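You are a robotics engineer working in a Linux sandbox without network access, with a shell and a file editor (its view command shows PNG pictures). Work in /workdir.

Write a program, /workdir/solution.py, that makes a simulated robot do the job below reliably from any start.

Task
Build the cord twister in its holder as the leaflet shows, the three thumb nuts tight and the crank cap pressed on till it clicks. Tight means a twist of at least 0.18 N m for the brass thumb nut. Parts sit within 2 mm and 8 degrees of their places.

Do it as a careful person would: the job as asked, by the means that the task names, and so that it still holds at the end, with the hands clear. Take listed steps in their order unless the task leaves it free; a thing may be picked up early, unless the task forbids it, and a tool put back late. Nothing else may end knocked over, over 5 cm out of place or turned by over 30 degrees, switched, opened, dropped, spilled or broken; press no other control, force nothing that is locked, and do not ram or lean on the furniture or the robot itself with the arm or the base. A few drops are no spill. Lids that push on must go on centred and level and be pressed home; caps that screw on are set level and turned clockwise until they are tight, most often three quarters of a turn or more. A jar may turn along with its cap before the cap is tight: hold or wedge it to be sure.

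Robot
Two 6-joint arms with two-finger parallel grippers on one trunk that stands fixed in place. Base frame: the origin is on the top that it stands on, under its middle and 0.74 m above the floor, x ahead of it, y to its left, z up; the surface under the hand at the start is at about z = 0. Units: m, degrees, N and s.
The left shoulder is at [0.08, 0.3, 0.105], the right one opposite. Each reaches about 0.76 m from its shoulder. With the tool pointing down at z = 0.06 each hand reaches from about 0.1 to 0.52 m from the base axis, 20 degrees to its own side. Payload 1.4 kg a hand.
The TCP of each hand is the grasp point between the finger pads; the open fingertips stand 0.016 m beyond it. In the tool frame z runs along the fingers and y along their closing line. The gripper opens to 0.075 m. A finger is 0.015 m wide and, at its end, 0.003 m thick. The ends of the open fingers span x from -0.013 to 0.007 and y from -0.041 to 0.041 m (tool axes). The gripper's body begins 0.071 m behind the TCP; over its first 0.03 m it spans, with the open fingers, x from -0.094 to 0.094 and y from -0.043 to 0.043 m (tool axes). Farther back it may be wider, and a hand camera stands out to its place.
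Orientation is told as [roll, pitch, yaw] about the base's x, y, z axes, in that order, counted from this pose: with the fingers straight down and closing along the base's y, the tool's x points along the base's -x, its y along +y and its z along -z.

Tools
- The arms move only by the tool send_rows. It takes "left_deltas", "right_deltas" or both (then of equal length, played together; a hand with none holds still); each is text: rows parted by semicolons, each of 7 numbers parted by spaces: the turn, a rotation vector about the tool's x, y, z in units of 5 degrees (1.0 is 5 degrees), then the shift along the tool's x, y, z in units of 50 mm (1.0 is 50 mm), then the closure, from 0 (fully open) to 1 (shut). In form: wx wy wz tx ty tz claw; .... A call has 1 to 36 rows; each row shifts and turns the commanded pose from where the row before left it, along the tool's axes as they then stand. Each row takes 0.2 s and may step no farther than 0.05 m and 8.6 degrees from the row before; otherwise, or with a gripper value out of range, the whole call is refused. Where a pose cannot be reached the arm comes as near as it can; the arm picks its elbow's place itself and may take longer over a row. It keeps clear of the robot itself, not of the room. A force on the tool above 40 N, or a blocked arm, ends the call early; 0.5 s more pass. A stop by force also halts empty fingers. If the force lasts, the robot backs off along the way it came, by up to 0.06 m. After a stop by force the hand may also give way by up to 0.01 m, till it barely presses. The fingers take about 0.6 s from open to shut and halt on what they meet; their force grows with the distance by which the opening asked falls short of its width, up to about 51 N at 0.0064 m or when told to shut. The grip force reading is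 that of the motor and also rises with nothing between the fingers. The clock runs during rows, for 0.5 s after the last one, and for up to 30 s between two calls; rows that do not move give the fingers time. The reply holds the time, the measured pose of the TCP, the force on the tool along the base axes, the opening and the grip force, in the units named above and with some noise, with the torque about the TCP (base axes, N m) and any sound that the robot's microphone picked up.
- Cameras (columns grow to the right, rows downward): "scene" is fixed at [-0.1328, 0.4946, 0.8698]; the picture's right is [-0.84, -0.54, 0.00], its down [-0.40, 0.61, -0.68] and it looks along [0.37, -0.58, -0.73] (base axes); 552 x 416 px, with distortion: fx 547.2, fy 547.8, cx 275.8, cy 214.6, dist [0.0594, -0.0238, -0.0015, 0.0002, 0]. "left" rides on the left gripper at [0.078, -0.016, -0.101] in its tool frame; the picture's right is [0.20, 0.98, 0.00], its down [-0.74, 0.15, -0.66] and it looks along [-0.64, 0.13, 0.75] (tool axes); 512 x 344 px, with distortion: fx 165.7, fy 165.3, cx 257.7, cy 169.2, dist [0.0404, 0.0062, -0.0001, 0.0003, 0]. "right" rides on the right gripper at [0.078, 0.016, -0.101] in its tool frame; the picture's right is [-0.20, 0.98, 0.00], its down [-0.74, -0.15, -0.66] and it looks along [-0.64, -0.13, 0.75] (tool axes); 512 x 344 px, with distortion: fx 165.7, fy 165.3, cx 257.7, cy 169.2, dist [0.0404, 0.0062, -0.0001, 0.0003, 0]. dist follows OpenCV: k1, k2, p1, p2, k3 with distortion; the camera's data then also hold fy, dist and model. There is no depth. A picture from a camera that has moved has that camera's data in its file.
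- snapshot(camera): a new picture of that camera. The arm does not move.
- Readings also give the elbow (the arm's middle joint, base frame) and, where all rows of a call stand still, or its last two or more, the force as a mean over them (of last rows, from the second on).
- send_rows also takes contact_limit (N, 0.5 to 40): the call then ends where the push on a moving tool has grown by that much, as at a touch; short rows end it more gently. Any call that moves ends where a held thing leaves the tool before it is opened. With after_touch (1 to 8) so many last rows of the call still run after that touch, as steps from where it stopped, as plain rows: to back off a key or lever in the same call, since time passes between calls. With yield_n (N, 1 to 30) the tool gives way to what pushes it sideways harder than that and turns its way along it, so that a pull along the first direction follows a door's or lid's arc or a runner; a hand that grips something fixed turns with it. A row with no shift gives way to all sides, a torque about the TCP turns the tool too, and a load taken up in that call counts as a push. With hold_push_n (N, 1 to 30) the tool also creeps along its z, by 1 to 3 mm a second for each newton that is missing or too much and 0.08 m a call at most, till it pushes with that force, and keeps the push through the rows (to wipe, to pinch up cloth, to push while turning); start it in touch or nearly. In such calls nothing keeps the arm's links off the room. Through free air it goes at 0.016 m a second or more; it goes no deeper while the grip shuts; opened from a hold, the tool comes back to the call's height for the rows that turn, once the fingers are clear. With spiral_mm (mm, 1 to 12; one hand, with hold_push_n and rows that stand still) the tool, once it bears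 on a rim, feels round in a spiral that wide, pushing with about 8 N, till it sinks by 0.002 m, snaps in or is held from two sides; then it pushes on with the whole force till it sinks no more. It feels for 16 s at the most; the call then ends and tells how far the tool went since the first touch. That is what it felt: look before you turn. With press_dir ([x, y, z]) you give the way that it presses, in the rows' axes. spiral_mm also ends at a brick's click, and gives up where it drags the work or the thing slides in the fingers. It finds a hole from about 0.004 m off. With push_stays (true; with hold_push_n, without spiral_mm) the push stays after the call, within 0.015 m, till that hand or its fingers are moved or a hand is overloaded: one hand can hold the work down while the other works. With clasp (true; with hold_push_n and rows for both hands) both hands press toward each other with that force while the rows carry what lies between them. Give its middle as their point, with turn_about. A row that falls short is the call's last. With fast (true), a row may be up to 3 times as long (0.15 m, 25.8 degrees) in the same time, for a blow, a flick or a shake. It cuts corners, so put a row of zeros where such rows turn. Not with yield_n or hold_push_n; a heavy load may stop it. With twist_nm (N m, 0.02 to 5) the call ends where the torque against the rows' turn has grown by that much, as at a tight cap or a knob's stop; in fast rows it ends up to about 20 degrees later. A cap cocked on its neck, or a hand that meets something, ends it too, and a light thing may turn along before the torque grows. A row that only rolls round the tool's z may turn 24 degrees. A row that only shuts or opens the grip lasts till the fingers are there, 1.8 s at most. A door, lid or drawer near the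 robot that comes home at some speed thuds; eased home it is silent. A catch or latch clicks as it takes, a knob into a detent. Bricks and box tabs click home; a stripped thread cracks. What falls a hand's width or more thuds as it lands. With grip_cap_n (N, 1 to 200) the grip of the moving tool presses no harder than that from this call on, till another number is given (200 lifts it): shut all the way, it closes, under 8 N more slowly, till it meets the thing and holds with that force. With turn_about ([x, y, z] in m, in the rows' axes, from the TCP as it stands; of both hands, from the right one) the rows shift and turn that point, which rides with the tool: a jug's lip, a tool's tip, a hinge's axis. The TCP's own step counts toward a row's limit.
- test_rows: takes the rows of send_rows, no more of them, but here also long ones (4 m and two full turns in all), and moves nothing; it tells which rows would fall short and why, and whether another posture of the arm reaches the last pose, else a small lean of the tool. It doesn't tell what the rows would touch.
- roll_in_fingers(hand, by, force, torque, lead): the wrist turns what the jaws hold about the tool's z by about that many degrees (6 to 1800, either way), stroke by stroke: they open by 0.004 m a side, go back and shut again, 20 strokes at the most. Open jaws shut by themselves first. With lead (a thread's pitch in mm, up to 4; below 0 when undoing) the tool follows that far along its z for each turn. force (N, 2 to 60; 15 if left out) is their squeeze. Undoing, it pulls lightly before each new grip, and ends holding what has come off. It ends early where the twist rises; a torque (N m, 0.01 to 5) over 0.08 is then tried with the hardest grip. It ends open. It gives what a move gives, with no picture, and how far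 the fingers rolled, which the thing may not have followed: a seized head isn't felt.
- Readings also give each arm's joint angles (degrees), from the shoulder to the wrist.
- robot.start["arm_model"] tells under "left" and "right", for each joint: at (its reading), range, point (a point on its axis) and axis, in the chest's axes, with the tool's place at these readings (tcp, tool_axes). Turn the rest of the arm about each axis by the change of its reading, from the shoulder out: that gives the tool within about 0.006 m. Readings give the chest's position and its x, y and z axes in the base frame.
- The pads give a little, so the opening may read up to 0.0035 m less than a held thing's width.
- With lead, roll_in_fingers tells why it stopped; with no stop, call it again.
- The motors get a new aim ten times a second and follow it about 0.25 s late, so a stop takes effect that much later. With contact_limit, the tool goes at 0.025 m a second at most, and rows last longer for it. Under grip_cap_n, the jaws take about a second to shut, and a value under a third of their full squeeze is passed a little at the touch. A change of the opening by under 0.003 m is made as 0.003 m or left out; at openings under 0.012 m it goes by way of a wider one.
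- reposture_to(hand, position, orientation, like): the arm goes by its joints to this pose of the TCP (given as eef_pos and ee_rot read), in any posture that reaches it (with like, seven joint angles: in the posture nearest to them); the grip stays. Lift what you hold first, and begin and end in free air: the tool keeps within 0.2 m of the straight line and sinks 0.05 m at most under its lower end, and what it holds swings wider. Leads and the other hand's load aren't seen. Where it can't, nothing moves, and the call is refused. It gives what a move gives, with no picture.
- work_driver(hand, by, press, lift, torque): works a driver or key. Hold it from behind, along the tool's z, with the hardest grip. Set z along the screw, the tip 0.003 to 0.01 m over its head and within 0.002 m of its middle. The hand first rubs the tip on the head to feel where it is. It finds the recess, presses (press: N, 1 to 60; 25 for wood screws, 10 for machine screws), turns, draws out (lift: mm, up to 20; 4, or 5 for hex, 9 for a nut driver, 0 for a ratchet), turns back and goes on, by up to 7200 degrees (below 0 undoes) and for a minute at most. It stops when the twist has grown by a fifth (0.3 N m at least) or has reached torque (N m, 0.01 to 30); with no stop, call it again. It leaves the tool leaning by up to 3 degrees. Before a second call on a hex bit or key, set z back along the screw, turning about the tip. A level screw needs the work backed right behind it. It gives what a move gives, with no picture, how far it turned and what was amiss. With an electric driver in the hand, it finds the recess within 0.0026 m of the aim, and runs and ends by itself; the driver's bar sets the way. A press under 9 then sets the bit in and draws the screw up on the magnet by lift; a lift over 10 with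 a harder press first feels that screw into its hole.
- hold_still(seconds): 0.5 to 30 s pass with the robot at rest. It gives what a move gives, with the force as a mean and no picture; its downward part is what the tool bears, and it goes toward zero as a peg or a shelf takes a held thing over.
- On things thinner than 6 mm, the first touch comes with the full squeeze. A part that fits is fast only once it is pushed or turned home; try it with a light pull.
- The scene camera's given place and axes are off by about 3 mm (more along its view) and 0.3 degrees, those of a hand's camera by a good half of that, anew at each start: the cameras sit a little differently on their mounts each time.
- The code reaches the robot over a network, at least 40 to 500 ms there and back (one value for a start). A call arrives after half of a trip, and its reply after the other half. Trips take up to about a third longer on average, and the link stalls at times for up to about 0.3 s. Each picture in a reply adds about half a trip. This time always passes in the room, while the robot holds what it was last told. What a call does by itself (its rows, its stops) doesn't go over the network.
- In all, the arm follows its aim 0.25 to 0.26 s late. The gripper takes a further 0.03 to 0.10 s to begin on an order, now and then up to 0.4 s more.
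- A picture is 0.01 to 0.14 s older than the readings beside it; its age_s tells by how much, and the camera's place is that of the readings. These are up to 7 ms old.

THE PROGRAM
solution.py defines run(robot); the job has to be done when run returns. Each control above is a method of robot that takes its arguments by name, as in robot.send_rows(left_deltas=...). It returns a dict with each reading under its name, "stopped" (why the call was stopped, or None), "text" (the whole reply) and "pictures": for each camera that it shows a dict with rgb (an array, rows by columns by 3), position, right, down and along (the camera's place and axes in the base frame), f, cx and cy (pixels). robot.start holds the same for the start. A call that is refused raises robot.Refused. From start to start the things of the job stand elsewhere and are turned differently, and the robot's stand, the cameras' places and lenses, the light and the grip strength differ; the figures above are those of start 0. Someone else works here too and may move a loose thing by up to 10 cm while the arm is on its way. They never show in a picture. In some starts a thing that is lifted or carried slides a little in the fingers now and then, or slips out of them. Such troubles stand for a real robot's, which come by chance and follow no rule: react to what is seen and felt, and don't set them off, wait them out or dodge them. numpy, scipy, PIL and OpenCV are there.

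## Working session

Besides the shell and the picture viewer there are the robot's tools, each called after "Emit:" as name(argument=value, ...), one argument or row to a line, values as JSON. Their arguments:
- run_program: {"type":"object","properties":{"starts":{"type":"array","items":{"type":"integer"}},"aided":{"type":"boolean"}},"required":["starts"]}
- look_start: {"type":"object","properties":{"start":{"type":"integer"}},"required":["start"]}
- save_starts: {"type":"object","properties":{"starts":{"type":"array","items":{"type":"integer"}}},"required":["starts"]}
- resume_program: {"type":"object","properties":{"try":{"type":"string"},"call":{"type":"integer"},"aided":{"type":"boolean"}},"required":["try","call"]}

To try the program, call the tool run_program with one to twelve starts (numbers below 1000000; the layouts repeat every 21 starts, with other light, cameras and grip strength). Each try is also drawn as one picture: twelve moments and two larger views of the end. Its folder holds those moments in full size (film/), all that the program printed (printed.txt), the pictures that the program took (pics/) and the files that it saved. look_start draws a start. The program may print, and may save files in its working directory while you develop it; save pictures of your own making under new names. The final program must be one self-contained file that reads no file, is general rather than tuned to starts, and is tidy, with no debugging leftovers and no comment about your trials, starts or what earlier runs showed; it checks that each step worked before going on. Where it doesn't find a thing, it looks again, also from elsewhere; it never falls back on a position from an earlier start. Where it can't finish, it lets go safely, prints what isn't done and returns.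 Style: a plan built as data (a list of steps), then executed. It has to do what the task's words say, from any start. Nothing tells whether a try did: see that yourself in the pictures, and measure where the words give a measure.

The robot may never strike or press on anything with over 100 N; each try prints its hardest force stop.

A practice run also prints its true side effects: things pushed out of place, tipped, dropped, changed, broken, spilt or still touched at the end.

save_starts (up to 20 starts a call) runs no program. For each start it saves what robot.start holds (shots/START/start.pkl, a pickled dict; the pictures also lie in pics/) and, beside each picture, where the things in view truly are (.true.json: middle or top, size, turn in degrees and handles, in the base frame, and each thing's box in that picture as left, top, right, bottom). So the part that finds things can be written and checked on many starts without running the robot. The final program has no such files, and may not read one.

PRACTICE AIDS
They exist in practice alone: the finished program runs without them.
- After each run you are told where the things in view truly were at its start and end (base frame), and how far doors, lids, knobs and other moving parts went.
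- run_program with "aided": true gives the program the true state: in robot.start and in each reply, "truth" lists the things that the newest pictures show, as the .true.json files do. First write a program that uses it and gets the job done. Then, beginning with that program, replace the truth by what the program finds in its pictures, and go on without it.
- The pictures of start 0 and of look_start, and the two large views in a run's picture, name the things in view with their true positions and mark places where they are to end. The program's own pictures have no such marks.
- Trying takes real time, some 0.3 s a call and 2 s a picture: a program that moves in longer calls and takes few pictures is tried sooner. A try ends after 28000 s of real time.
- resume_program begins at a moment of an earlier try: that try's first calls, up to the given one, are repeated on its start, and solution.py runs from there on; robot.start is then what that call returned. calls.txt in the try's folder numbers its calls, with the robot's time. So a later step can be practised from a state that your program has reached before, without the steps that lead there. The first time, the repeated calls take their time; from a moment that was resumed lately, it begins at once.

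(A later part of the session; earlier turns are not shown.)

Emit:
run_program(
  starts=[127,128,130,131,132,135,136,137,139,141,143,144],
)

```text
start 127: the program ran to its end; ended at 1898 s after 1087 calls; force stops 0; side effects: none; picture: runs/048_start127/film.png
truly, at the start (base frame, m): brass bush middle [0.295, 0.183, 0.012], turned 59.0 degrees; pinion spindle middle [0.154, 0.205, 0.014], turned 129.0 degrees; spacer middle [0.489, -0.125, 0.014], turned 136.0 degrees; brass bush middle [0.495, 0.003, 0.008], turned -70.0 degrees; pinion spindle middle [0.173, -0.1, 0.01], turned -90.0 degrees; spacer middle [0.477, -0.048, 0.014], turned 47.0 degrees; brass bush middle [0.463, 0.214, 0.012], turned 148.0 degrees; pinion spindle middle [0.276, 0.251, 0.01], turned 125.0 degrees; spacer middle [0.463, -0.13, 0.007], turned -94.0 degrees; drive gear middle [0.198, 0.088, 0.034], turned -150.0 degrees; gear cover middle [0.35, -0.378, 0.014], turned -113.0 degrees; twister crank middle [0.21, -0.174, 0.02], turned 94.0 degrees; brass thumb nut middle [0.355, 0.025, 0.017], turned -4.0 degrees; brass thumb nut middle [0.154, -0.184, 0.007], turned -136.0 degrees; brass thumb nut middle [0.194, -0.002, 0.007], turned -16.0 degrees; crank cap middle [0.292, -0.262, 0.015], turned 105.0 degrees
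truly, at the end (base frame, m): gear cover middle [0.348, -0.056, 0.096], turned 29.0 degrees; twister crank middle [0.348, -0.081, 0.129], turned -91.0 degrees; brass thumb nut middle [0.374, -0.011, 0.099], turned 36.0 degrees; brass thumb nut middle [0.296, -0.055, 0.099], turned -164.0 degrees; brass thumb nut middle [0.373, -0.101, 0.099], turned 9.0 degrees; crank cap middle [0.348, -0.057, 0.13], turned -127.0 degrees; flat box lid flap middle [0.29, -0.464, 0.002], turned to 0.0 degrees (shut 90.0, open 0.0); die bridge middle [0.368, 0.382, 0.022], turned 0.0 degrees; black thumb nut middle [0.268, 0.326, 0.015], turned -90.0 degrees; flat box lid middle [0.29, -0.551, 0.002], turned to 0.0 degrees (shut 90.0, open 0.0); black thumb nut middle [0.338, 0.326, 0.015], turned -90.0 degrees; bridge board middle [0.368, 0.355, 0.009], turned -90.0 degrees; flat box left back ear middle [0.176, -0.644, 0.002], turned to 0.0 degrees (shut 90.0, open 0.0); flat box back wall middle [0.29, -0.643, 0.002], turned to -0.0 degrees (shut 90.0, open 0.0); flat box right lid wing middle [0.394, -0.549, 0.002], turned to 0.0 degrees (shut 90.0, open 0.0); braiding die middle [0.424, 0.326, 0.02], turned -90.0 degrees
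truly, parts that move: flat box lid flap turns from 90 (shut) to 0 (open) degrees: 0 at the start, 0 to 0 on the way, 0 at the end; flat box lid turns from 90 (shut) to 0 (open) degrees: 0 at the start, 0 to 0 on the way, 0 at the end; flat box left back ear turns from 90 (shut) to 0 (open) degrees: 0 at the start, 0 to 0 on the way, 0 at the end; flat box back wall turns from 90 (shut) to 0 (open) degrees: -0 at the start, -0 to -0 on the way, -0 at the end; flat box right lid wing turns from 90 (shut) to 0 (open) degrees: 0 at the start, 0 to 0 on the way, 0 at the end
pinion 2: a pinion spindle was not seen in its seat
pinion 3: a pinion spindle did not find its seat
pinion 3: a pinion spindle has slid too far in the fingers
The cord twister is built.

start 128: the program ran to its end; ended at 1990 s after 966 calls; force stops 0; side effects: none; picture: runs/048_start128/film.png
truly, at the start (base frame, m): brass bush middle [0.32, 0.146, 0.012], turned -113.0 degrees; pinion spindle middle [0.448, 0.11, 0.018], turned 29.0 degrees; spacer middle [0.476, -0.025, 0.014], turned -23.0 degrees; brass bush middle [0.199, 0.054, 0.008], turned -68.0 degrees; pinion spindle middle [0.152, 0.237, 0.014], turned -67.0 degrees; spacer middle [0.313, -0.284, 0.022], turned 8.0 degrees; brass bush middle [0.099, 0.155, 0.008], turned 28.0 degrees; pinion spindle middle [0.187, 0.14, 0.01], turned -103.0 degrees; spacer middle [0.176, -0.072, 0.014], turned -165.0 degrees; drive gear middle [0.506, 0.25, 0.04], turned -95.0 degrees; gear cover middle [0.443, -0.25, 0.018], turned -90.0 degrees; twister crank middle [0.504, -0.114, 0.02], turned 99.0 degrees; brass thumb nut middle [0.121, -0.048, 0.007], turned -10.0 degrees; brass thumb nut middle [0.172,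 -0.198, 0.007], turned -43.0 degrees; brass thumb nut middle [0.307, -0.161, 0.009], turned 93.0 degrees; crank cap middle [0.329, -0.235, 0.015], turned 168.0 degrees
truly, at the end (base frame, m): spacer middle [0.295, -0.055, 0.073], turned 45.0 degrees; drive gear middle [0.347, -0.056, 0.091], turned -90.0 degrees; gear cover middle [0.347, -0.055, 0.096], turned -90.0 degrees; twister crank middle [0.347, -0.08, 0.129], turned -90.0 degrees; brass thumb nut middle [0.295, -0.055, 0.099], turned 162.0 degrees; brass thumb nut middle [0.373, -0.1, 0.099], turned -57.0 degrees; brass thumb nut middle [0.374, -0.01, 0.099], turned -74.0 degrees; crank cap middle [0.347, -0.056, 0.13], turned -68.0 degrees; flat box lid flap middle [0.29, -0.464, 0.002], turned to 0.0 degrees (shut 90.0, open 0.0); black thumb nut middle [0.268, 0.326, 0.015], turned -90.0 degrees; flat box left lid wing middle [0.186, -0.549, 0.002], turned to 0.0 degrees (shut 90.0, open 0.0); die bridge middle [0.368, 0.382, 0.022], turned 0.0 degrees; flat box lid middle [0.29, -0.551, 0.002], turned to 0.0 degrees (shut 90.0, open 0.0); bridge board middle [0.368, 0.355, 0.009], turned -90.0 degrees; flat box right lid wing middle [0.394, -0.549, 0.002], turned to 0.0 degrees (shut 90.0, open 0.0); flat box back wall middle [0.29, -0.643, 0.002], turned to -0.0 degrees (shut 90.0, open 0.0)
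truly, parts that move: flat box lid flap turns from 90 (shut) to 0 (open) degrees: 0 at the start, 0 to 0 on the way, 0 at the end; flat box left lid wing turns from 90 (shut) to 0 (open) degrees: 0 at the start, 0 to 0 on the way, 0 at the end; flat box lid turns from 90 (shut) to 0 (open) degrees: 0 at the start, 0 to 0 on the way, 0 at the end; flat box right lid wing turns from 90 (shut) to 0 (open) degrees: 0 at the start, 0 to 0 on the way, 0 at the end; flat box back wall turns from 90 (shut) to 0 (open) degrees: -0 at the start, -0 to -0 on the way, -0 at the end
pinion 2: a pinion spindle did not find its seat
thumb nut 2 tight: the right arm was stopped in row 7 (right hand): the held thing left the tool
The cord twister is built.

start 130: the program ran to its end; ended at 1696 s after 953 calls; force stops 0; side effects: none; picture: runs/048_start130/film.png
truly, at the start (base frame, m): brass bush middle [0.318, 0.118, 0.012], turned -167.0 degrees; pinion spindle middle [0.114, 0.06, 0.014], turned 167.0 degrees; spacer middle [0.19, -0.116, 0.014], turned 150.0 degrees; brass bush middle [0.421, 0.042, 0.012], turned 100.0 degrees; pinion spindle middle [0.185, 0.144, 0.01], turned -58.0 degrees; brass bush middle [0.405, 0.174, 0.008], turned -23.0 degrees; pinion spindle middle [0.12, -0.089, 0.01], turned 94.0 degrees; spacer middle [0.33, -0.449, 0.007], turned 180.0 degrees; drive gear middle [0.47, -0.033, 0.044], turned 150.0 degrees; gear cover middle [0.443, -0.35, 0.018], turned -90.0 degrees; twister crank middle [0.198, -0.205, 0.026], turned -161.0 degrees; brass thumb nut middle [0.448, -0.104, 0.009], turned 105.0 degrees; brass thumb nut middle [0.314, -0.109, 0.017], turned -89.0 degrees; crank cap middle [0.492, -0.122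, 0.007], turned -48.0 degrees; die bridge middle [0.368, 0.282, 0.022], turned 0.0 degrees; braiding die middle [0.424, 0.226, 0.02], turned -90.0 degrees
truly, at the end (base frame, m): brass bush middle [0.384, -0.156, 0.059], turned 52.0 degrees; pinion spindle middle [0.384, -0.156, 0.059], turned 46.0 degrees; brass bush middle [0.33, -0.124, 0.059], turned 124.0 degrees; brass bush middle [0.329, -0.187, 0.059], turned 107.0 degrees; pinion spindle middle [0.329, -0.124, 0.059], turned 105.0 degrees; spacer middle [0.296, -0.155, 0.073], turned 59.0 degrees; drive gear middle [0.348, -0.156, 0.091], turned 1.0 degrees; gear cover middle [0.347, -0.156, 0.096], turned -91.0 degrees; twister crank middle [0.347, -0.18, 0.129], turned -89.0 degrees; brass thumb nut middle [0.296, -0.155, 0.099], turned -78.0 degrees; brass thumb nut middle [0.373, -0.201, 0.099], turned 157.0 degrees; brass thumb nut middle [0.374, -0.111, 0.099], turned -172.0 degrees; crank cap middle [0.347, -0.156, 0.13], turned -164.0 degrees; flat box lid flap middle [0.29, -0.564, 0.002], turned to 0.0 degrees (shut 90.0, open 0.0); flat box left lid wing middle [0.186, -0.649, 0.002], turned to 0.0 degrees (shut 90.0, open 0.0); flat box lid middle [0.29, -0.651, 0.002], turned to 0.0 degrees (shut 90.0, open 0.0)
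truly, parts that move: flat box lid flap turns from 90 (shut) to 0 (open) degrees: 0 at the start, 0 to 0 on the way, 0 at the end; flat box left lid wing turns from 90 (shut) to 0 (open) degrees: 0 at the start, 0 to 0 on the way, 0 at the end; flat box right lid wing turns from 90 (shut) to 0 (open) degrees: 0 at the start, 0 to 0 on the way, 0 at the end; flat box lid turns from 90 (shut) to 0 (open) degrees: 0 at the start, 0 to 0 on the way, 0 at the end
thumb nut 3 tight: the right arm was stopped in row 4 (right hand): the held thing left the tool
The cord twister is built.

start 131: the program ran to its end; ended at 1977 s after 959 calls; force stops 0; side effects: none; picture: runs/048_start131/film.png
truly, at the start (base frame, m): brass bush middle [0.136, 0.114, 0.008], turned -114.0 degrees; pinion spindle middle [0.467, 0.247, 0.014], turned 178.0 degrees; spacer middle [0.153, -0.314, 0.014], turned -176.0 degrees; brass bush middle [0.495, -0.033, 0.008], turned 91.0 degrees; pinion spindle middle [0.434, 0.103, 0.018], turned -94.0 degrees; spacer middle [0.405, 0.024, 0.024], turned 46.0 degrees; brass bush middle [0.082, 0.012, 0.008], turned 56.0 degrees; pinion spindle middle [0.128, -0.044, 0.01], turned -73.0 degrees; spacer middle [0.298, -0.18, 0.022], turned -21.0 degrees; drive gear middle [0.486, 0.045, 0.04], turned -13.0 degrees; gear cover middle [0.443, -0.25, 0.018], turned -90.0 degrees; twister crank middle [0.183, -0.258, 0.02], turned -130.0 degrees; brass thumb nut middle [0.399, -0.147, 0.012], turned 9.0 degrees; brass thumb nut middle [0.08, -0.123, 0.007], turned -158.0 degrees; brass thumb nut middle [0.178, -0.136, 0.007], turned -157.0 degrees; braiding die middle [0.424, 0.326, 0.02], turned -90.0 degrees
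truly, at the end (base frame, m): gear cover middle [0.348, -0.056, 0.096], turned -91.0 degrees; twister crank middle [0.348, -0.081, 0.129], turned -89.0 degrees; brass thumb nut middle [0.374, -0.011, 0.099], turned -80.0 degrees; brass thumb nut middle [0.296, -0.055, 0.099], turned -93.0 degrees; brass thumb nut middle [0.373, -0.101, 0.099], turned 149.0 degrees; crank cap middle [0.348, -0.057, 0.13], turned 26.0 degrees; flat box lid flap middle [0.29, -0.464, 0.002], turned to 0.0 degrees (shut 90.0, open 0.0); flat box left lid wing middle [0.186, -0.549, 0.002], turned to 0.0 degrees (shut 90.0, open 0.0); flat box lid middle [0.29, -0.551, 0.002], turned to 0.0 degrees (shut 90.0, open 0.0); black thumb nut middle [0.268, 0.326, 0.015], turned -90.0 degrees; die bridge middle [0.368, 0.382, 0.022], turned 0.0 degrees; black thumb nut middle [0.338, 0.326, 0.015], turned -90.0 degrees; bridge board middle [0.368, 0.355, 0.009], turned -90.0 degrees; flat box left back ear middle [0.176, -0.644, 0.002], turned to 0.0 degrees (shut 90.0, open 0.0); flat box back wall middle [0.29, -0.643, 0.002], turned to -0.0 degrees (shut 90.0, open 0.0); flat box right lid wing middle [0.394, -0.549, 0.002], turned to 0.0 degrees (shut 90.0, open 0.0)
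truly, parts that move: flat box lid flap turns from 90 (shut) to 0 (open) degrees: 0 at the start, 0 to 0 on the way, 0 at the end; flat box lid turns from 90 (shut) to 0 (open) degrees: 0 at the start, 0 to 0 on the way, 0 at the end; flat box left lid wing turns from 90 (shut) to 0 (open) degrees: 0 at the start, 0 to 0 on the way, 0 at the end; flat box left back ear turns from 90 (shut) to 0 (open) degrees: 0 at the start, 0 to 0 on the way, 0 at the end; flat box back wall turns from 90 (shut) to 0 (open) degrees: -0 at the start, -0 to -0 on the way, -0 at the end; flat box right lid wing turns from 90 (shut) to 0 (open) degrees: 0 at the start, 0 to 0 on the way, 0 at the end
clear the holder: a brass thumb nut was not seen where it had been
The cord twister is built.

start 132: the program ran to its end; ended at 2067 s after 1072 calls; force stops 0; side effects: none; picture: runs/048_start132/film.png
truly, at the start (base frame, m): brass bush middle [0.139, 0.1, 0.008], turned 160.0 degrees; pinion spindle middle [0.153, 0.192, 0.014], turned 23.0 degrees; spacer middle [0.181, -0.041, 0.014], turned -111.0 degrees; brass bush middle [0.286, 0.038, 0.009], turned -123.0 degrees; pinion spindle middle [0.455, 0.07, 0.018], turned 97.0 degrees; brass bush middle [0.34, 0.04, 0.008], turned 19.0 degrees; pinion spindle middle [0.491, -0.099, 0.01], turned -28.0 degrees; spacer middle [0.115, -0.111, 0.014], turned -114.0 degrees; drive gear middle [0.316, 0.113, 0.038], turned 173.0 degrees; gear cover middle [0.443, -0.25, 0.018], turned -90.0 degrees; twister crank middle [0.286, -0.388, 0.02], turned 81.0 degrees; brass thumb nut middle [0.481, -0.02, 0.007], turned 18.0 degrees; brass thumb nut middle [0.151, 0.005, 0.007], turned 48.0 degrees; brass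 thumb nut middle [0.172, -0.146, 0.007], turned 15.0 degrees; braiding die middle [0.424, 0.326, 0.02], turned -90.0 degrees; black thumb nut middle [0.338, 0.326, 0.015], turned -90.0 degrees
truly, at the end (base frame, m): spacer middle [0.295, -0.055, 0.073], turned -137.0 degrees; gear cover middle [0.348, -0.056, 0.096], turned -91.0 degrees; twister crank middle [0.345, -0.081, 0.129], turned -97.0 degrees; brass thumb nut middle [0.373, -0.101, 0.099], turned -20.0 degrees; brass thumb nut middle [0.374, -0.011, 0.099], turned -71.0 degrees; brass thumb nut middle [0.296, -0.055, 0.099], turned -153.0 degrees; crank cap middle [0.348, -0.057, 0.13], turned -135.0 degrees; flat box lid flap middle [0.29, -0.464, 0.002], turned to 0.0 degrees (shut 90.0, open 0.0); flat box left lid wing middle [0.186, -0.549, 0.002], turned to 0.0 degrees (shut 90.0, open 0.0); flat box lid middle [0.29, -0.551, 0.002], turned to 0.0 degrees (shut 90.0, open 0.0); die bridge middle [0.368, 0.382, 0.022], turned 0.0 degrees; black thumb nut middle [0.338, 0.326, 0.015], turned -90.0 degrees; flat box right lid wing middle [0.394, -0.549, 0.002], turned to 0.0 degrees (shut 90.0, open 0.0); flat box left back ear middle [0.176, -0.644, 0.002], turned to 0.0 degrees (shut 90.0, open 0.0); flat box back wall middle [0.29, -0.643, 0.002], turned to -0.0 degrees (shut 90.0, open 0.0); bridge board middle [0.368, 0.355, 0.009], turned -90.0 degrees
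truly, parts that move: flat box lid flap turns from 90 (shut) to 0 (open) degrees: 0 at the start, 0 to 0 on the way, 0 at the end; flat box left lid wing turns from 90 (shut) to 0 (open) degrees: 0 at the start, 0 to 0 on the way, 0 at the end; flat box lid turns from 90 (shut) to 0 (open) degrees: 0 at the start, 0 to 0 on the way, 0 at the end; flat box left back ear turns from 90 (shut) to 0 (open) degrees: 0 at the start, 0 to 0 on the way, 0 at the end; flat box right back ear turns from 90 (shut) to 0 (open) degrees: 0 at the start, 0 to 0 on the way, 0 at the end; flat box right lid wing turns from 90 (shut) to 0 (open) degrees: 0 at the start, 0 to 0 on the way, 0 at the end; flat box back wall turns from 90 (shut) to 0 (open) degrees: -0 at the start, -0 to -0 on the way, -0 at the end
pinion 3: a pinion spindle did not find its seat
The cord twister is built.

start 135: the program ran to its end; ended at 2095 s after 1159 calls; force stops 0; side effects: none; picture: runs/048_start135/film.png
truly, at the start (base frame, m): brass bush middle [0.139, 0.104, 0.008], turned -125.0 degrees; pinion spindle middle [0.417, 0.194, 0.018], turned -126.0 degrees; spacer middle [0.11, -0.05, 0.014], turned -38.0 degrees; brass bush middle [0.309, 0.098, 0.012], turned -23.0 degrees; pinion spindle middle [0.15, -0.114, 0.014], turned -75.0 degrees; spacer middle [0.251, -0.235, 0.022], turned -70.0 degrees; brass bush middle [0.158, -0.061, 0.008], turned -63.0 degrees; pinion spindle middle [0.578, 0.229, 0.01], turned 41.0 degrees; spacer middle [0.161, -0.021, 0.014], turned 121.0 degrees; drive gear middle [0.482, -0.005, 0.04], turned -74.0 degrees; gear cover middle [0.381, -0.259, 0.018], turned -99.0 degrees; twister crank middle [0.479, -0.118, 0.02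], turned 109.0 degrees; brass thumb nut middle [0.078, -0.124, 0.007], turned -114.0 degrees; brass thumb nut middle [0.102, -0.182, 0.007], turned -56.0 degrees; brass thumb nut middle [0.273, -0.185, 0.012], turned 99.0 degrees; crank cap middle [0.363, -0.16, 0.007], turned 115.0 degrees
truly, at the end (base frame, m): brass bush middle [0.329, -0.087, 0.059], turned 173.0 degrees; pinion spindle middle [0.33, -0.088, 0.059], turned 137.0 degrees; pinion spindle middle [0.329, -0.025, 0.059], turned 17.0 degrees; spacer middle [0.296, -0.055, 0.073], turned -17.0 degrees; brass bush middle [0.33, -0.024, 0.059], turned -165.0 degrees; spacer middle [0.375, -0.011, 0.073], turned -85.0 degrees; drive gear middle [0.348, -0.057, 0.091], turned 180.0 degrees; gear cover middle [0.347, -0.056, 0.096], turned -91.0 degrees; twister crank middle [0.347, -0.081, 0.129], turned -90.0 degrees; brass thumb nut middle [0.296, -0.055, 0.099], turned 173.0 degrees; brass thumb nut middle [0.374, -0.011, 0.099], turned 164.0 degrees; brass thumb nut middle [0.373, -0.101, 0.099], turned 74.0 degrees; crank cap middle [0.347, -0.057, 0.13], turned -123.0 degrees; die bridge middle [0.368, 0.382, 0.022], turned 0.0 degrees; flat box lid flap middle [0.29, -0.464, 0.002], turned to 0.0 degrees (shut 90.0, open 0.0); flat box left lid wing middle [0.186, -0.549, 0.002], turned to 0.0 degrees (shut 90.0, open 0.0)
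truly, parts that move: flat box lid flap turns from 90 (shut) to 0 (open) degrees: 0 at the start, 0 to 0 on the way, 0 at the end; flat box left lid wing turns from 90 (shut) to 0 (open) degrees: 0 at the start, 0 to 0 on the way, 0 at the end
pinion 3: a pinion spindle has slid too far in the fingers
pinion 3: a pinion spindle did not find its seat
spacer 2: a spacer was not seen in its seat
cover: the right arm was stopped in row 6 (right hand): the held thing left the tool
The cord twister is built.

start 136: the program ran to its end; ended at 1741 s after 961 calls; force stops 0; side effects: none; picture: runs/048_start136/film.png
truly, at the start (base frame, m): brass bush middle [0.17, 0.019, 0.008], turned 55.0 degrees; pinion spindle middle [0.145, 0.095, 0.014], turned 78.0 degrees; spacer middle [0.495, -0.165, 0.014], turned -95.0 degrees; brass bush middle [0.157, 0.178, 0.008], turned -13.0 degrees; pinion spindle middle [0.45, -0.06, 0.014], turned -92.0 degrees; spacer middle [0.164, -0.183, 0.014], turned 143.0 degrees; brass bush middle [0.317, 0.069, 0.012], turned 105.0 degrees; pinion spindle middle [0.381, 0.116, 0.035], turned 145.0 degrees; spacer middle [0.106, -0.161, 0.014], turned -67.0 degrees; drive gear middle [0.464, 0.1, 0.044], turned -170.0 degrees; gear cover middle [0.434, -0.348, 0.018], turned -84.0 degrees; twister crank middle [0.274, -0.349, 0.028], turned 38.0 degrees; brass thumb nut middle [0.433, -0.17, 0.017], turned 88.0 degrees; brass thumb nut middle [0.264, -0.113, 0.017], turned 174.0 degrees; brass thumb nut middle [0.245, -0.279, 0.011], turned 115.0 degrees; crank cap middle [0.293, -0.472, 0.007], turned -134.0 degrees
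truly, at the end (base frame, m): drive gear middle [0.347, -0.156, 0.091], turned -91.0 degrees; gear cover middle [0.347, -0.156, 0.096], turned -91.0 degrees; twister crank middle [0.347, -0.18, 0.129], turned -90.0 degrees; brass thumb nut middle [0.296, -0.155, 0.099], turned 177.0 degrees; brass thumb nut middle [0.373, -0.201, 0.099], turned -84.0 degrees; brass thumb nut middle [0.374, -0.111, 0.099], turned -89.0 degrees; crank cap middle [0.347, -0.156, 0.129], turned -124.0 degrees; flat box lid flap middle [0.29, -0.564, 0.002], turned to 0.0 degrees (shut 90.0, open 0.0); cover board middle [0.362, -0.355, 0.01], turned -84.0 degrees; flat box left lid wing middle [0.186, -0.649, 0.002], turned to 0.0 degrees (shut 90.0, open 0.0); flat box lid middle [0.29, -0.651, 0.002], turned to 0.0 degrees (shut 90.0, open 0.0); die bridge middle [0.368, 0.282, 0.022], turned 0.0 degrees; flat box right lid wing middle [0.394, -0.649, 0.002], turned to 0.0 degrees (shut 90.0, open 0.0); black thumb nut middle [0.268, 0.226, 0.015], turned -90.0 degrees; orange cord pack middle [0.473, -0.578, 0.014], turned 180.0 degrees; lemon bobbin middle [0.398, 0.683, 0.036], turned -90.0 degrees
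truly, parts that move: flat box lid flap turns from 90 (shut) to 0 (open) degrees: 0 at the start, 0 to 0 on the way, 0 at the end; flat box left lid wing turns from 90 (shut) to 0 (open) degrees: 0 at the start, 0 to 0 on the way, 0 at the end; flat box lid turns from 90 (shut) to 0 (open) degrees: 0 at the start, 0 to 0 on the way, 0 at the end; flat box right lid wing turns from 90 (shut) to 0 (open) degrees: 0 at the start, 0 to 0 on the way, 0 at the end
pinion 3: a pinion spindle was not seen where it had been
pinion 3: a pinion spindle was not seen where it had been
pinion 3: a pinion spindle was not seen in its seat
thumb nut 1 tight: the right arm was stopped in row 2 (right hand): the held thing left the tool
crank cap: the left arm was stopped in row 11 (left hand): the arm was blocked
The cord twister is built.

start 137: the program ran to its end; ended at 1750 s after 912 calls; force stops 0; side effects: none; picture: runs/048_start137/film.png
truly, at the start (base frame, m): brass bush middle [0.187, 0.089, 0.008], turned -117.0 degrees; pinion spindle middle [0.129, 0.168, 0.014], turned -124.0 degrees; pinion spindle middle [0.511, 0.098, 0.012], turned -48.0 degrees; spacer middle [0.158, 0.043, 0.014], turned -34.0 degrees; brass bush middle [0.21, 0.003, 0.008], turned 90.0 degrees; pinion spindle middle [0.497, -0.1, 0.01], turned -70.0 degrees; spacer middle [0.232, -0.135, 0.024], turned 69.0 degrees; drive gear middle [0.559, 0.238, 0.04], turned 88.0 degrees; gear cover middle [0.443, -0.25, 0.018], turned -90.0 degrees; twister crank middle [0.337, -0.219, 0.028], turned 93.0 degrees; brass thumb nut middle [0.128, -0.088, 0.007], turned 28.0 degrees; brass thumb nut middle [0.158, -0.288, 0.007], turned -62.0 degrees; crank cap middle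 [0.302, -0.368, 0.007], turned -116.0 degrees; braiding die middle [0.424, 0.326, 0.02], turned -90.0 degrees; black thumb nut middle [0.338, 0.326, 0.015], turned -90.0 degrees; bridge board middle [0.368, 0.355, 0.009], turned -90.0 degrees
truly, at the end (base frame, m): spacer middle [0.296, -0.055, 0.073], turned 83.0 degrees; pinion spindle middle [0.33, -0.087, 0.059], turned 75.0 degrees; spacer middle [0.373, -0.101, 0.073], turned 14.0 degrees; drive gear middle [0.348, -0.056, 0.091], turned -89.0 degrees; gear cover middle [0.348, -0.056, 0.096], turned 29.0 degrees; twister crank middle [0.348, -0.081, 0.129], turned -89.0 degrees; brass thumb nut middle [0.374, -0.011, 0.099], turned -79.0 degrees; brass thumb nut middle [0.296, -0.055, 0.099], turned -150.0 degrees; brass thumb nut middle [0.373, -0.101, 0.099], turned -144.0 degrees; crank cap middle [0.348, -0.057, 0.13], turned 54.0 degrees; black thumb nut middle [0.268, 0.326, 0.015], turned -90.0 degrees; flat box lid flap middle [0.29, -0.464, 0.002], turned to 0.0 degrees (shut 90.0, open 0.0); die bridge middle [0.368, 0.382, 0.022], turned 0.0 degrees; flat box left lid wing middle [0.186, -0.549, 0.002], turned to 0.0 degrees (shut 90.0, open 0.0); black thumb nut middle [0.338, 0.326, 0.015], turned -90.0 degrees; flat box lid middle [0.29, -0.551, 0.002], turned to 0.0 degrees (shut 90.0, open 0.0)
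truly, parts that move: flat box lid flap turns from 90 (shut) to 0 (open) degrees: 0 at the start, 0 to 0 on the way, 0 at the end; flat box lid turns from 90 (shut) to 0 (open) degrees: 0 at the start, 0 to 0 on the way, 0 at the end; flat box left lid wing turns from 90 (shut) to 0 (open) degrees: 0 at the start, 0 to 0 on the way, 0 at the end; flat box left back ear turns from 90 (shut) to 0 (open) degrees: 0 at the start, 0 to 0 on the way, 0 at the end; flat box right back ear turns from 90 (shut) to 0 (open) degrees: 0 at the start, 0 to 0 on the way, 0 at the end; flat box right lid wing turns from 90 (shut) to 0 (open) degrees: 0 at the start, 0 to 0 on the way, 0 at the end
clear the holder: the fingers missed a pinion spindle
The cord twister is built.

start 139: the program ran to its end; ended at 1950 s after 974 calls; force stops 0; side effects: none; picture: runs/048_start139/film.png
truly, at the start (base frame, m): brass bush middle [0.178, 0.181, 0.008], turned -74.0 degrees; pinion spindle middle [0.406, 0.216, 0.014], turned -80.0 degrees; spacer middle [0.286, -0.205, 0.011], turned -146.0 degrees; brass bush middle [0.318, 0.063, 0.012], turned -82.0 degrees; pinion spindle middle [0.141, -0.203, 0.01], turned -13.0 degrees; spacer middle [0.302, -0.255, 0.022], turned -67.0 degrees; brass bush middle [0.194, -0.002, 0.008], turned -57.0 degrees; pinion spindle middle [0.455, 0.047, 0.018], turned 31.0 degrees; spacer middle [0.264, -0.075, 0.024], turned -25.0 degrees; drive gear middle [0.473, -0.051, 0.04], turned -65.0 degrees; gear cover middle [0.443, -0.3, 0.018], turned -90.0 degrees; twister crank middle [0.146, -0.068, 0.02], turned -28.0 degrees; brass thumb nut middle [0.222, -0.371, 0.012], turned 118.0 degrees; brass thumb nut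 middle [0.411, -0.151, 0.017], turned 135.0 degrees; brass thumb nut middle [0.188, -0.271, 0.007], turned -93.0 degrees; crank cap middle [0.496, -0.15, 0.007], turned -131.0 degrees
truly, at the end (base frame, m): brass bush middle [0.33, -0.137, 0.059], turned 124.0 degrees; pinion spindle middle [0.385, -0.105, 0.059], turned 51.0 degrees; spacer middle [0.296, -0.105, 0.073], turned -47.0 degrees; brass bush middle [0.385, -0.105, 0.059], turned 117.0 degrees; brass bush middle [0.33, -0.074, 0.059], turned 150.0 degrees; gear cover middle [0.349, -0.105, 0.096], turned -91.0 degrees; twister crank middle [0.348, -0.13, 0.129], turned -91.0 degrees; brass thumb nut middle [0.297, -0.105, 0.099], turned -122.0 degrees; brass thumb nut middle [0.375, -0.06, 0.099], turned -113.0 degrees; brass thumb nut middle [0.374, -0.15, 0.099], turned -77.0 degrees; crank cap middle [0.349, -0.106, 0.13], turned 106.0 degrees; flat box lid flap middle [0.29, -0.514, 0.002], turned to 0.0 degrees (shut 90.0, open 0.0); flat box left lid wing middle [0.186, -0.599, 0.002], turned to 0.0 degrees (shut 90.0, open 0.0); flat box lid middle [0.29, -0.601, 0.002], turned to 0.0 degrees (shut 90.0, open 0.0); die bridge middle [0.368, 0.332, 0.022], turned 0.0 degrees; black thumb nut middle [0.268, 0.276, 0.015], turned -90.0 degrees
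truly, parts that move: flat box left lid wing turns from 90 (shut) to 0 (open) degrees: 0 at the start, 0 to 0 on the way, 0 at the end; flat box lid flap turns from 90 (shut) to 0 (open) degrees: 0 at the start, 0 to 0 on the way, 0 at the end; flat box lid turns from 90 (shut) to 0 (open) degrees: 0 at the start, 0 to 0 on the way, 0 at the end
bush 2: a brass bush was not seen where it had been
pinion 1: the left arm was out of reach
The cord twister is built.

start 141: the program ran to its end; ended at 1967 s after 1037 calls; force stops 0; side effects: none; picture: runs/048_start141/film.png
truly, at the start (base frame, m): brass bush middle [0.141, -0.123, 0.008], turned -92.0 degrees; pinion spindle middle [0.121, 0.02, 0.014], turned 88.0 degrees; spacer middle [0.44, -0.261, 0.014], turned 150.0 degrees; brass bush middle [0.484, -0.157, 0.008], turned 106.0 degrees; pinion spindle middle [0.477, -0.024, 0.018], turned -31.0 degrees; spacer middle [0.145, -0.322, 0.014], turned 60.0 degrees; brass bush middle [0.289, 0.142, 0.008], turned 30.0 degrees; pinion spindle middle [0.109, -0.179, 0.01], turned 121.0 degrees; spacer middle [0.247, -0.349, 0.022], turned -137.0 degrees; drive gear middle [0.413, -0.045, 0.04], turned -99.0 degrees; gear cover middle [0.438, -0.445, 0.016], turned -7.0 degrees; twister crank middle [0.27, -0.471, 0.02], turned 149.0 degrees; brass thumb nut middle [0.497, -0.235, 0.007], turned -111.0 degrees; brass thumb nut middle [0.321, -0.168, 0.017], turned 24.0 degrees; crank cap middle [0.182, -0.164, 0.007], turned 106.0 degrees; die bridge middle [0.368, 0.282, 0.022], turned 0.0 degrees
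truly, at the end (base frame, m): spacer middle [0.296, -0.155, 0.073], turned -63.0 degrees; pinion spindle middle [0.329, -0.187, 0.059], turned 169.0 degrees; spacer middle [0.374, -0.111, 0.073], turned -71.0 degrees; brass bush middle [0.33, -0.124, 0.059], turned 99.0 degrees; pinion spindle middle [0.33, -0.124, 0.059], turned 76.0 degrees; drive gear middle [0.348, -0.156, 0.091], turned 89.0 degrees; gear cover middle [0.348, -0.156, 0.096], turned 30.0 degrees; twister crank middle [0.347, -0.181, 0.129], turned -91.0 degrees; brass thumb nut middle [0.373, -0.201, 0.099], turned 37.0 degrees; brass thumb nut middle [0.296, -0.155, 0.099], turned 33.0 degrees; brass thumb nut middle [0.374, -0.111, 0.099], turned -26.0 degrees; crank cap middle [0.348, -0.157, 0.13], turned -15.0 degrees; flat box lid flap middle [0.29, -0.564, 0.002], turned to 0.0 degrees (shut 90.0, open 0.0); cover board middle [0.37, -0.35, 0.01], turned -90.0 degrees; flat box left lid wing middle [0.186, -0.649, 0.002], turned to 0.0 degrees (shut 90.0, open 0.0); navy bobbin middle [0.268, 0.683, 0.036], turned -90.0 degrees
truly, parts that move: flat box lid flap turns from 90 (shut) to 0 (open) degrees: 0 at the start, 0 to 0 on the way, 0 at the end; flat box left lid wing turns from 90 (shut) to 0 (open) degrees: 0 at the start, 0 to 0 on the way, 0 at the end; flat box right lid wing turns from 90 (shut) to 0 (open) degrees: 0 at the start, 0 to 0 on the way, 0 at the end
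pinion 3: a pinion spindle stuck 22 mm over its seat
thumb nut 3 on its stud: a brass thumb nut was not seen where it had been
The cord twister is built.

start 143: the program ran to its end; ended at 2053 s after 1142 calls; force stops 0; side effects: none; picture: runs/048_start143/film.png
truly, at the start (base frame, m): brass bush middle [0.199, -0.178, 0.008], turned 40.0 degrees; pinion spindle middle [0.313, 0.297, 0.014], turned 72.0 degrees; spacer middle [0.466, -0.015, 0.014], turned -178.0 degrees; brass bush middle [0.497, 0.016, 0.008], turned 0.0 degrees; pinion spindle middle [0.311, 0.092, 0.018], turned -3.0 degrees; spacer middle [0.38, -0.359, 0.014], turned 124.0 degrees; brass bush middle [0.179, 0.039, 0.008], turned 56.0 degrees; pinion spindle middle [0.463, 0.259, 0.01], turned -16.0 degrees; spacer middle [0.191, -0.034, 0.014], turned 2.0 degrees; drive gear middle [0.103, 0.018, 0.04], turned -141.0 degrees; gear cover middle [0.443, -0.25, 0.018], turned -90.0 degrees; twister crank middle [0.152, -0.141, 0.02], turned 78.0 degrees; brass thumb nut middle [0.289, -0.164, 0.011], turned 155.0 degrees; brass thumb nut middle [0.257, -0.115, 0.017], turned -108.0 degrees; braiding die middle [0.424, 0.326, 0.02], turned -90.0 degrees; black thumb nut middle [0.338, 0.326, 0.015], turned -90.0 degrees
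truly, at the end (base frame, m): gear cover middle [0.348, -0.055, 0.096], turned -91.0 degrees; twister crank middle [0.347, -0.08, 0.129], turned -93.0 degrees; brass thumb nut middle [0.373, -0.101, 0.099], turned 93.0 degrees; brass thumb nut middle [0.374, -0.011, 0.099], turned 164.0 degrees; brass thumb nut middle [0.296, -0.055, 0.099], turned 95.0 degrees; crank cap middle [0.348, -0.056, 0.13], turned -109.0 degrees; flat box lid flap middle [0.29, -0.464, 0.002], turned to 0.0 degrees (shut 90.0, open 0.0); flat box left lid wing middle [0.186, -0.549, 0.002], turned to 0.0 degrees (shut 90.0, open 0.0); flat box lid middle [0.29, -0.551, 0.002], turned to 0.0 degrees (shut 90.0, open 0.0); black thumb nut middle [0.268, 0.326, 0.015], turned -90.0 degrees; die bridge middle [0.368, 0.382, 0.022], turned 0.0 degrees; black thumb nut middle [0.338, 0.326, 0.015], turned -90.0 degrees; bridge board middle [0.368, 0.355, 0.009], turned -90.0 degrees; flat box left back ear middle [0.176, -0.644, 0.002], turned to 0.0 degrees (shut 90.0, open 0.0); flat box back wall middle [0.29, -0.643, 0.002], turned to -0.0 degrees (shut 90.0, open 0.0); flat box right lid wing middle [0.394, -0.549, 0.002], turned to 0.0 degrees (shut 90.0, open 0.0)
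truly, parts that move: flat box lid flap turns from 90 (shut) to 0 (open) degrees: 0 at the start, 0 to 0 on the way, 0 at the end; flat box left lid wing turns from 90 (shut) to 0 (open) degrees: 0 at the start, 0 to 0 on the way, 0 at the end; flat box lid turns from 90 (shut) to 0 (open) degrees: 0 at the start, 0 to 0 on the way, 0 at the end; flat box left back ear turns from 90 (shut) to 0 (open) degrees: 0 at the start, 0 to 0 on the way, 0 at the end; flat box right back ear turns from 90 (shut) to 0 (open) degrees: 0 at the start, 0 to 0 on the way, 0 at the end; flat box right lid wing turns from 90 (shut) to 0 (open) degrees: 0 at the start, 0 to 0 on the way, 0 at the end; flat box back wall turns from 90 (shut) to 0 (open) degrees: -0 at the start, -0 to -0 on the way, -0 at the end
clear the holder: a crank cap was not seen where it had been
The cord twister is built.

start 144: the program ran to its end; ended at 2144 s after 1016 calls; force stops 0; side effects: none; picture: runs/048_start144/film.png
truly, at the start (base frame, m): brass bush middle [0.163, 0.114, 0.008], turned -5.0 degrees; pinion spindle middle [0.47, 0.27, 0.01], turned -85.0 degrees; brass bush middle [0.173, -0.106, 0.008], turned -103.0 degrees; pinion spindle middle [0.319, 0.061, 0.012], turned 28.0 degrees; spacer middle [0.197, -0.357, 0.014], turned 132.0 degrees; brass bush middle [0.142, -0.211, 0.008], turned 31.0 degrees; pinion spindle middle [0.14, -0.04, 0.01], turned 106.0 degrees; spacer middle [0.237, -0.261, 0.022], turned 91.0 degrees; drive gear middle [0.522, 0.243, 0.04], turned 51.0 degrees; gear cover middle [0.443, -0.25, 0.018], turned -90.0 degrees; twister crank middle [0.149, -0.288, 0.02], turned -90.0 degrees; brass thumb nut middle [0.494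, -0.08, 0.007], turned 82.0 degrees; brass thumb nut middle [0.232, -0.16, 0.009], turned -44.0 degrees; crank cap middle [0.394, -0.35, 0.007], turned 25.0 degrees; braiding die middle [0.424, 0.326, 0.02], turned -90.0 degrees; black thumb nut middle [0.338, 0.326, 0.015], turned -90.0 degrees
truly, at the end (base frame, m): spacer middle [0.296, -0.055, 0.073], turned 97.0 degrees; spacer middle [0.374, -0.011, 0.073], turned -31.0 degrees; drive gear middle [0.348, -0.056, 0.091], turned 180.0 degrees; gear cover middle [0.348, -0.056, 0.096], turned -91.0 degrees; twister crank middle [0.348, -0.081, 0.129], turned -90.0 degrees; brass thumb nut middle [0.375, -0.011, 0.099], turned 20.0 degrees; brass thumb nut middle [0.374, -0.101, 0.099], turned 168.0 degrees; brass thumb nut middle [0.296, -0.055, 0.099], turned -67.0 degrees; crank cap middle [0.348, -0.057, 0.13], turned -95.0 degrees; flat box lid flap middle [0.29, -0.464, 0.002], turned to 0.0 degrees (shut 90.0, open 0.0); flat box left lid wing middle [0.186, -0.549, 0.002], turned to 0.0 degrees (shut 90.0, open 0.0); flat box lid middle [0.29, -0.551, 0.002], turned to 0.0 degrees (shut 90.0, open 0.0); black thumb nut middle [0.268, 0.326, 0.015], turned -90.0 degrees; die bridge middle [0.368, 0.382, 0.022], turned 0.0 degrees; black thumb nut middle [0.338, 0.326, 0.015], turned -90.0 degrees; flat box left back ear middle [0.176, -0.644, 0.002], turned to 0.0 degrees (shut 90.0, open 0.0)
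truly, parts that move: flat box lid flap turns from 90 (shut) to 0 (open) degrees: 0 at the start, 0 to 0 on the way, 0 at the end; flat box lid turns from 90 (shut) to 0 (open) degrees: 0 at the start, 0 to 0 on the way, 0 at the end; flat box right lid wing turns from 90 (shut) to 0 (open) degrees: 0 at the start, 0 to 0 on the way, 0 at the end; flat box left lid wing turns from 90 (shut) to 0 (open) degrees: 0 at the start, 0 to 0 on the way, 0 at the end; flat box left back ear turns from 90 (shut) to 0 (open) degrees: 0 at the start, 0 to 0 on the way, 0 at the end; flat box right back ear turns from 90 (shut) to 0 (open) degrees: 0 at the start, 0 to 0 on the way, 0 at the end
The cord twister is built.
```

```bash
cd /workdir; cmp solution.py tmp/solution_c13a.py && echo same; ls runs/048_start127; ls runs/048_start127/film; wc -l solution.py
```

```text
same
calls.txt
film
film.png
pics
printed.txt
solution.py
00_0s.png
01_50s.png
02_95s.png
03_192s.png
04_319s.png
05_452s.png
06_691s.png
07_896s.png
08_1106s.png
09_1361s.png
10_1592s.png
11_1898s.png
2779 solution.py
```

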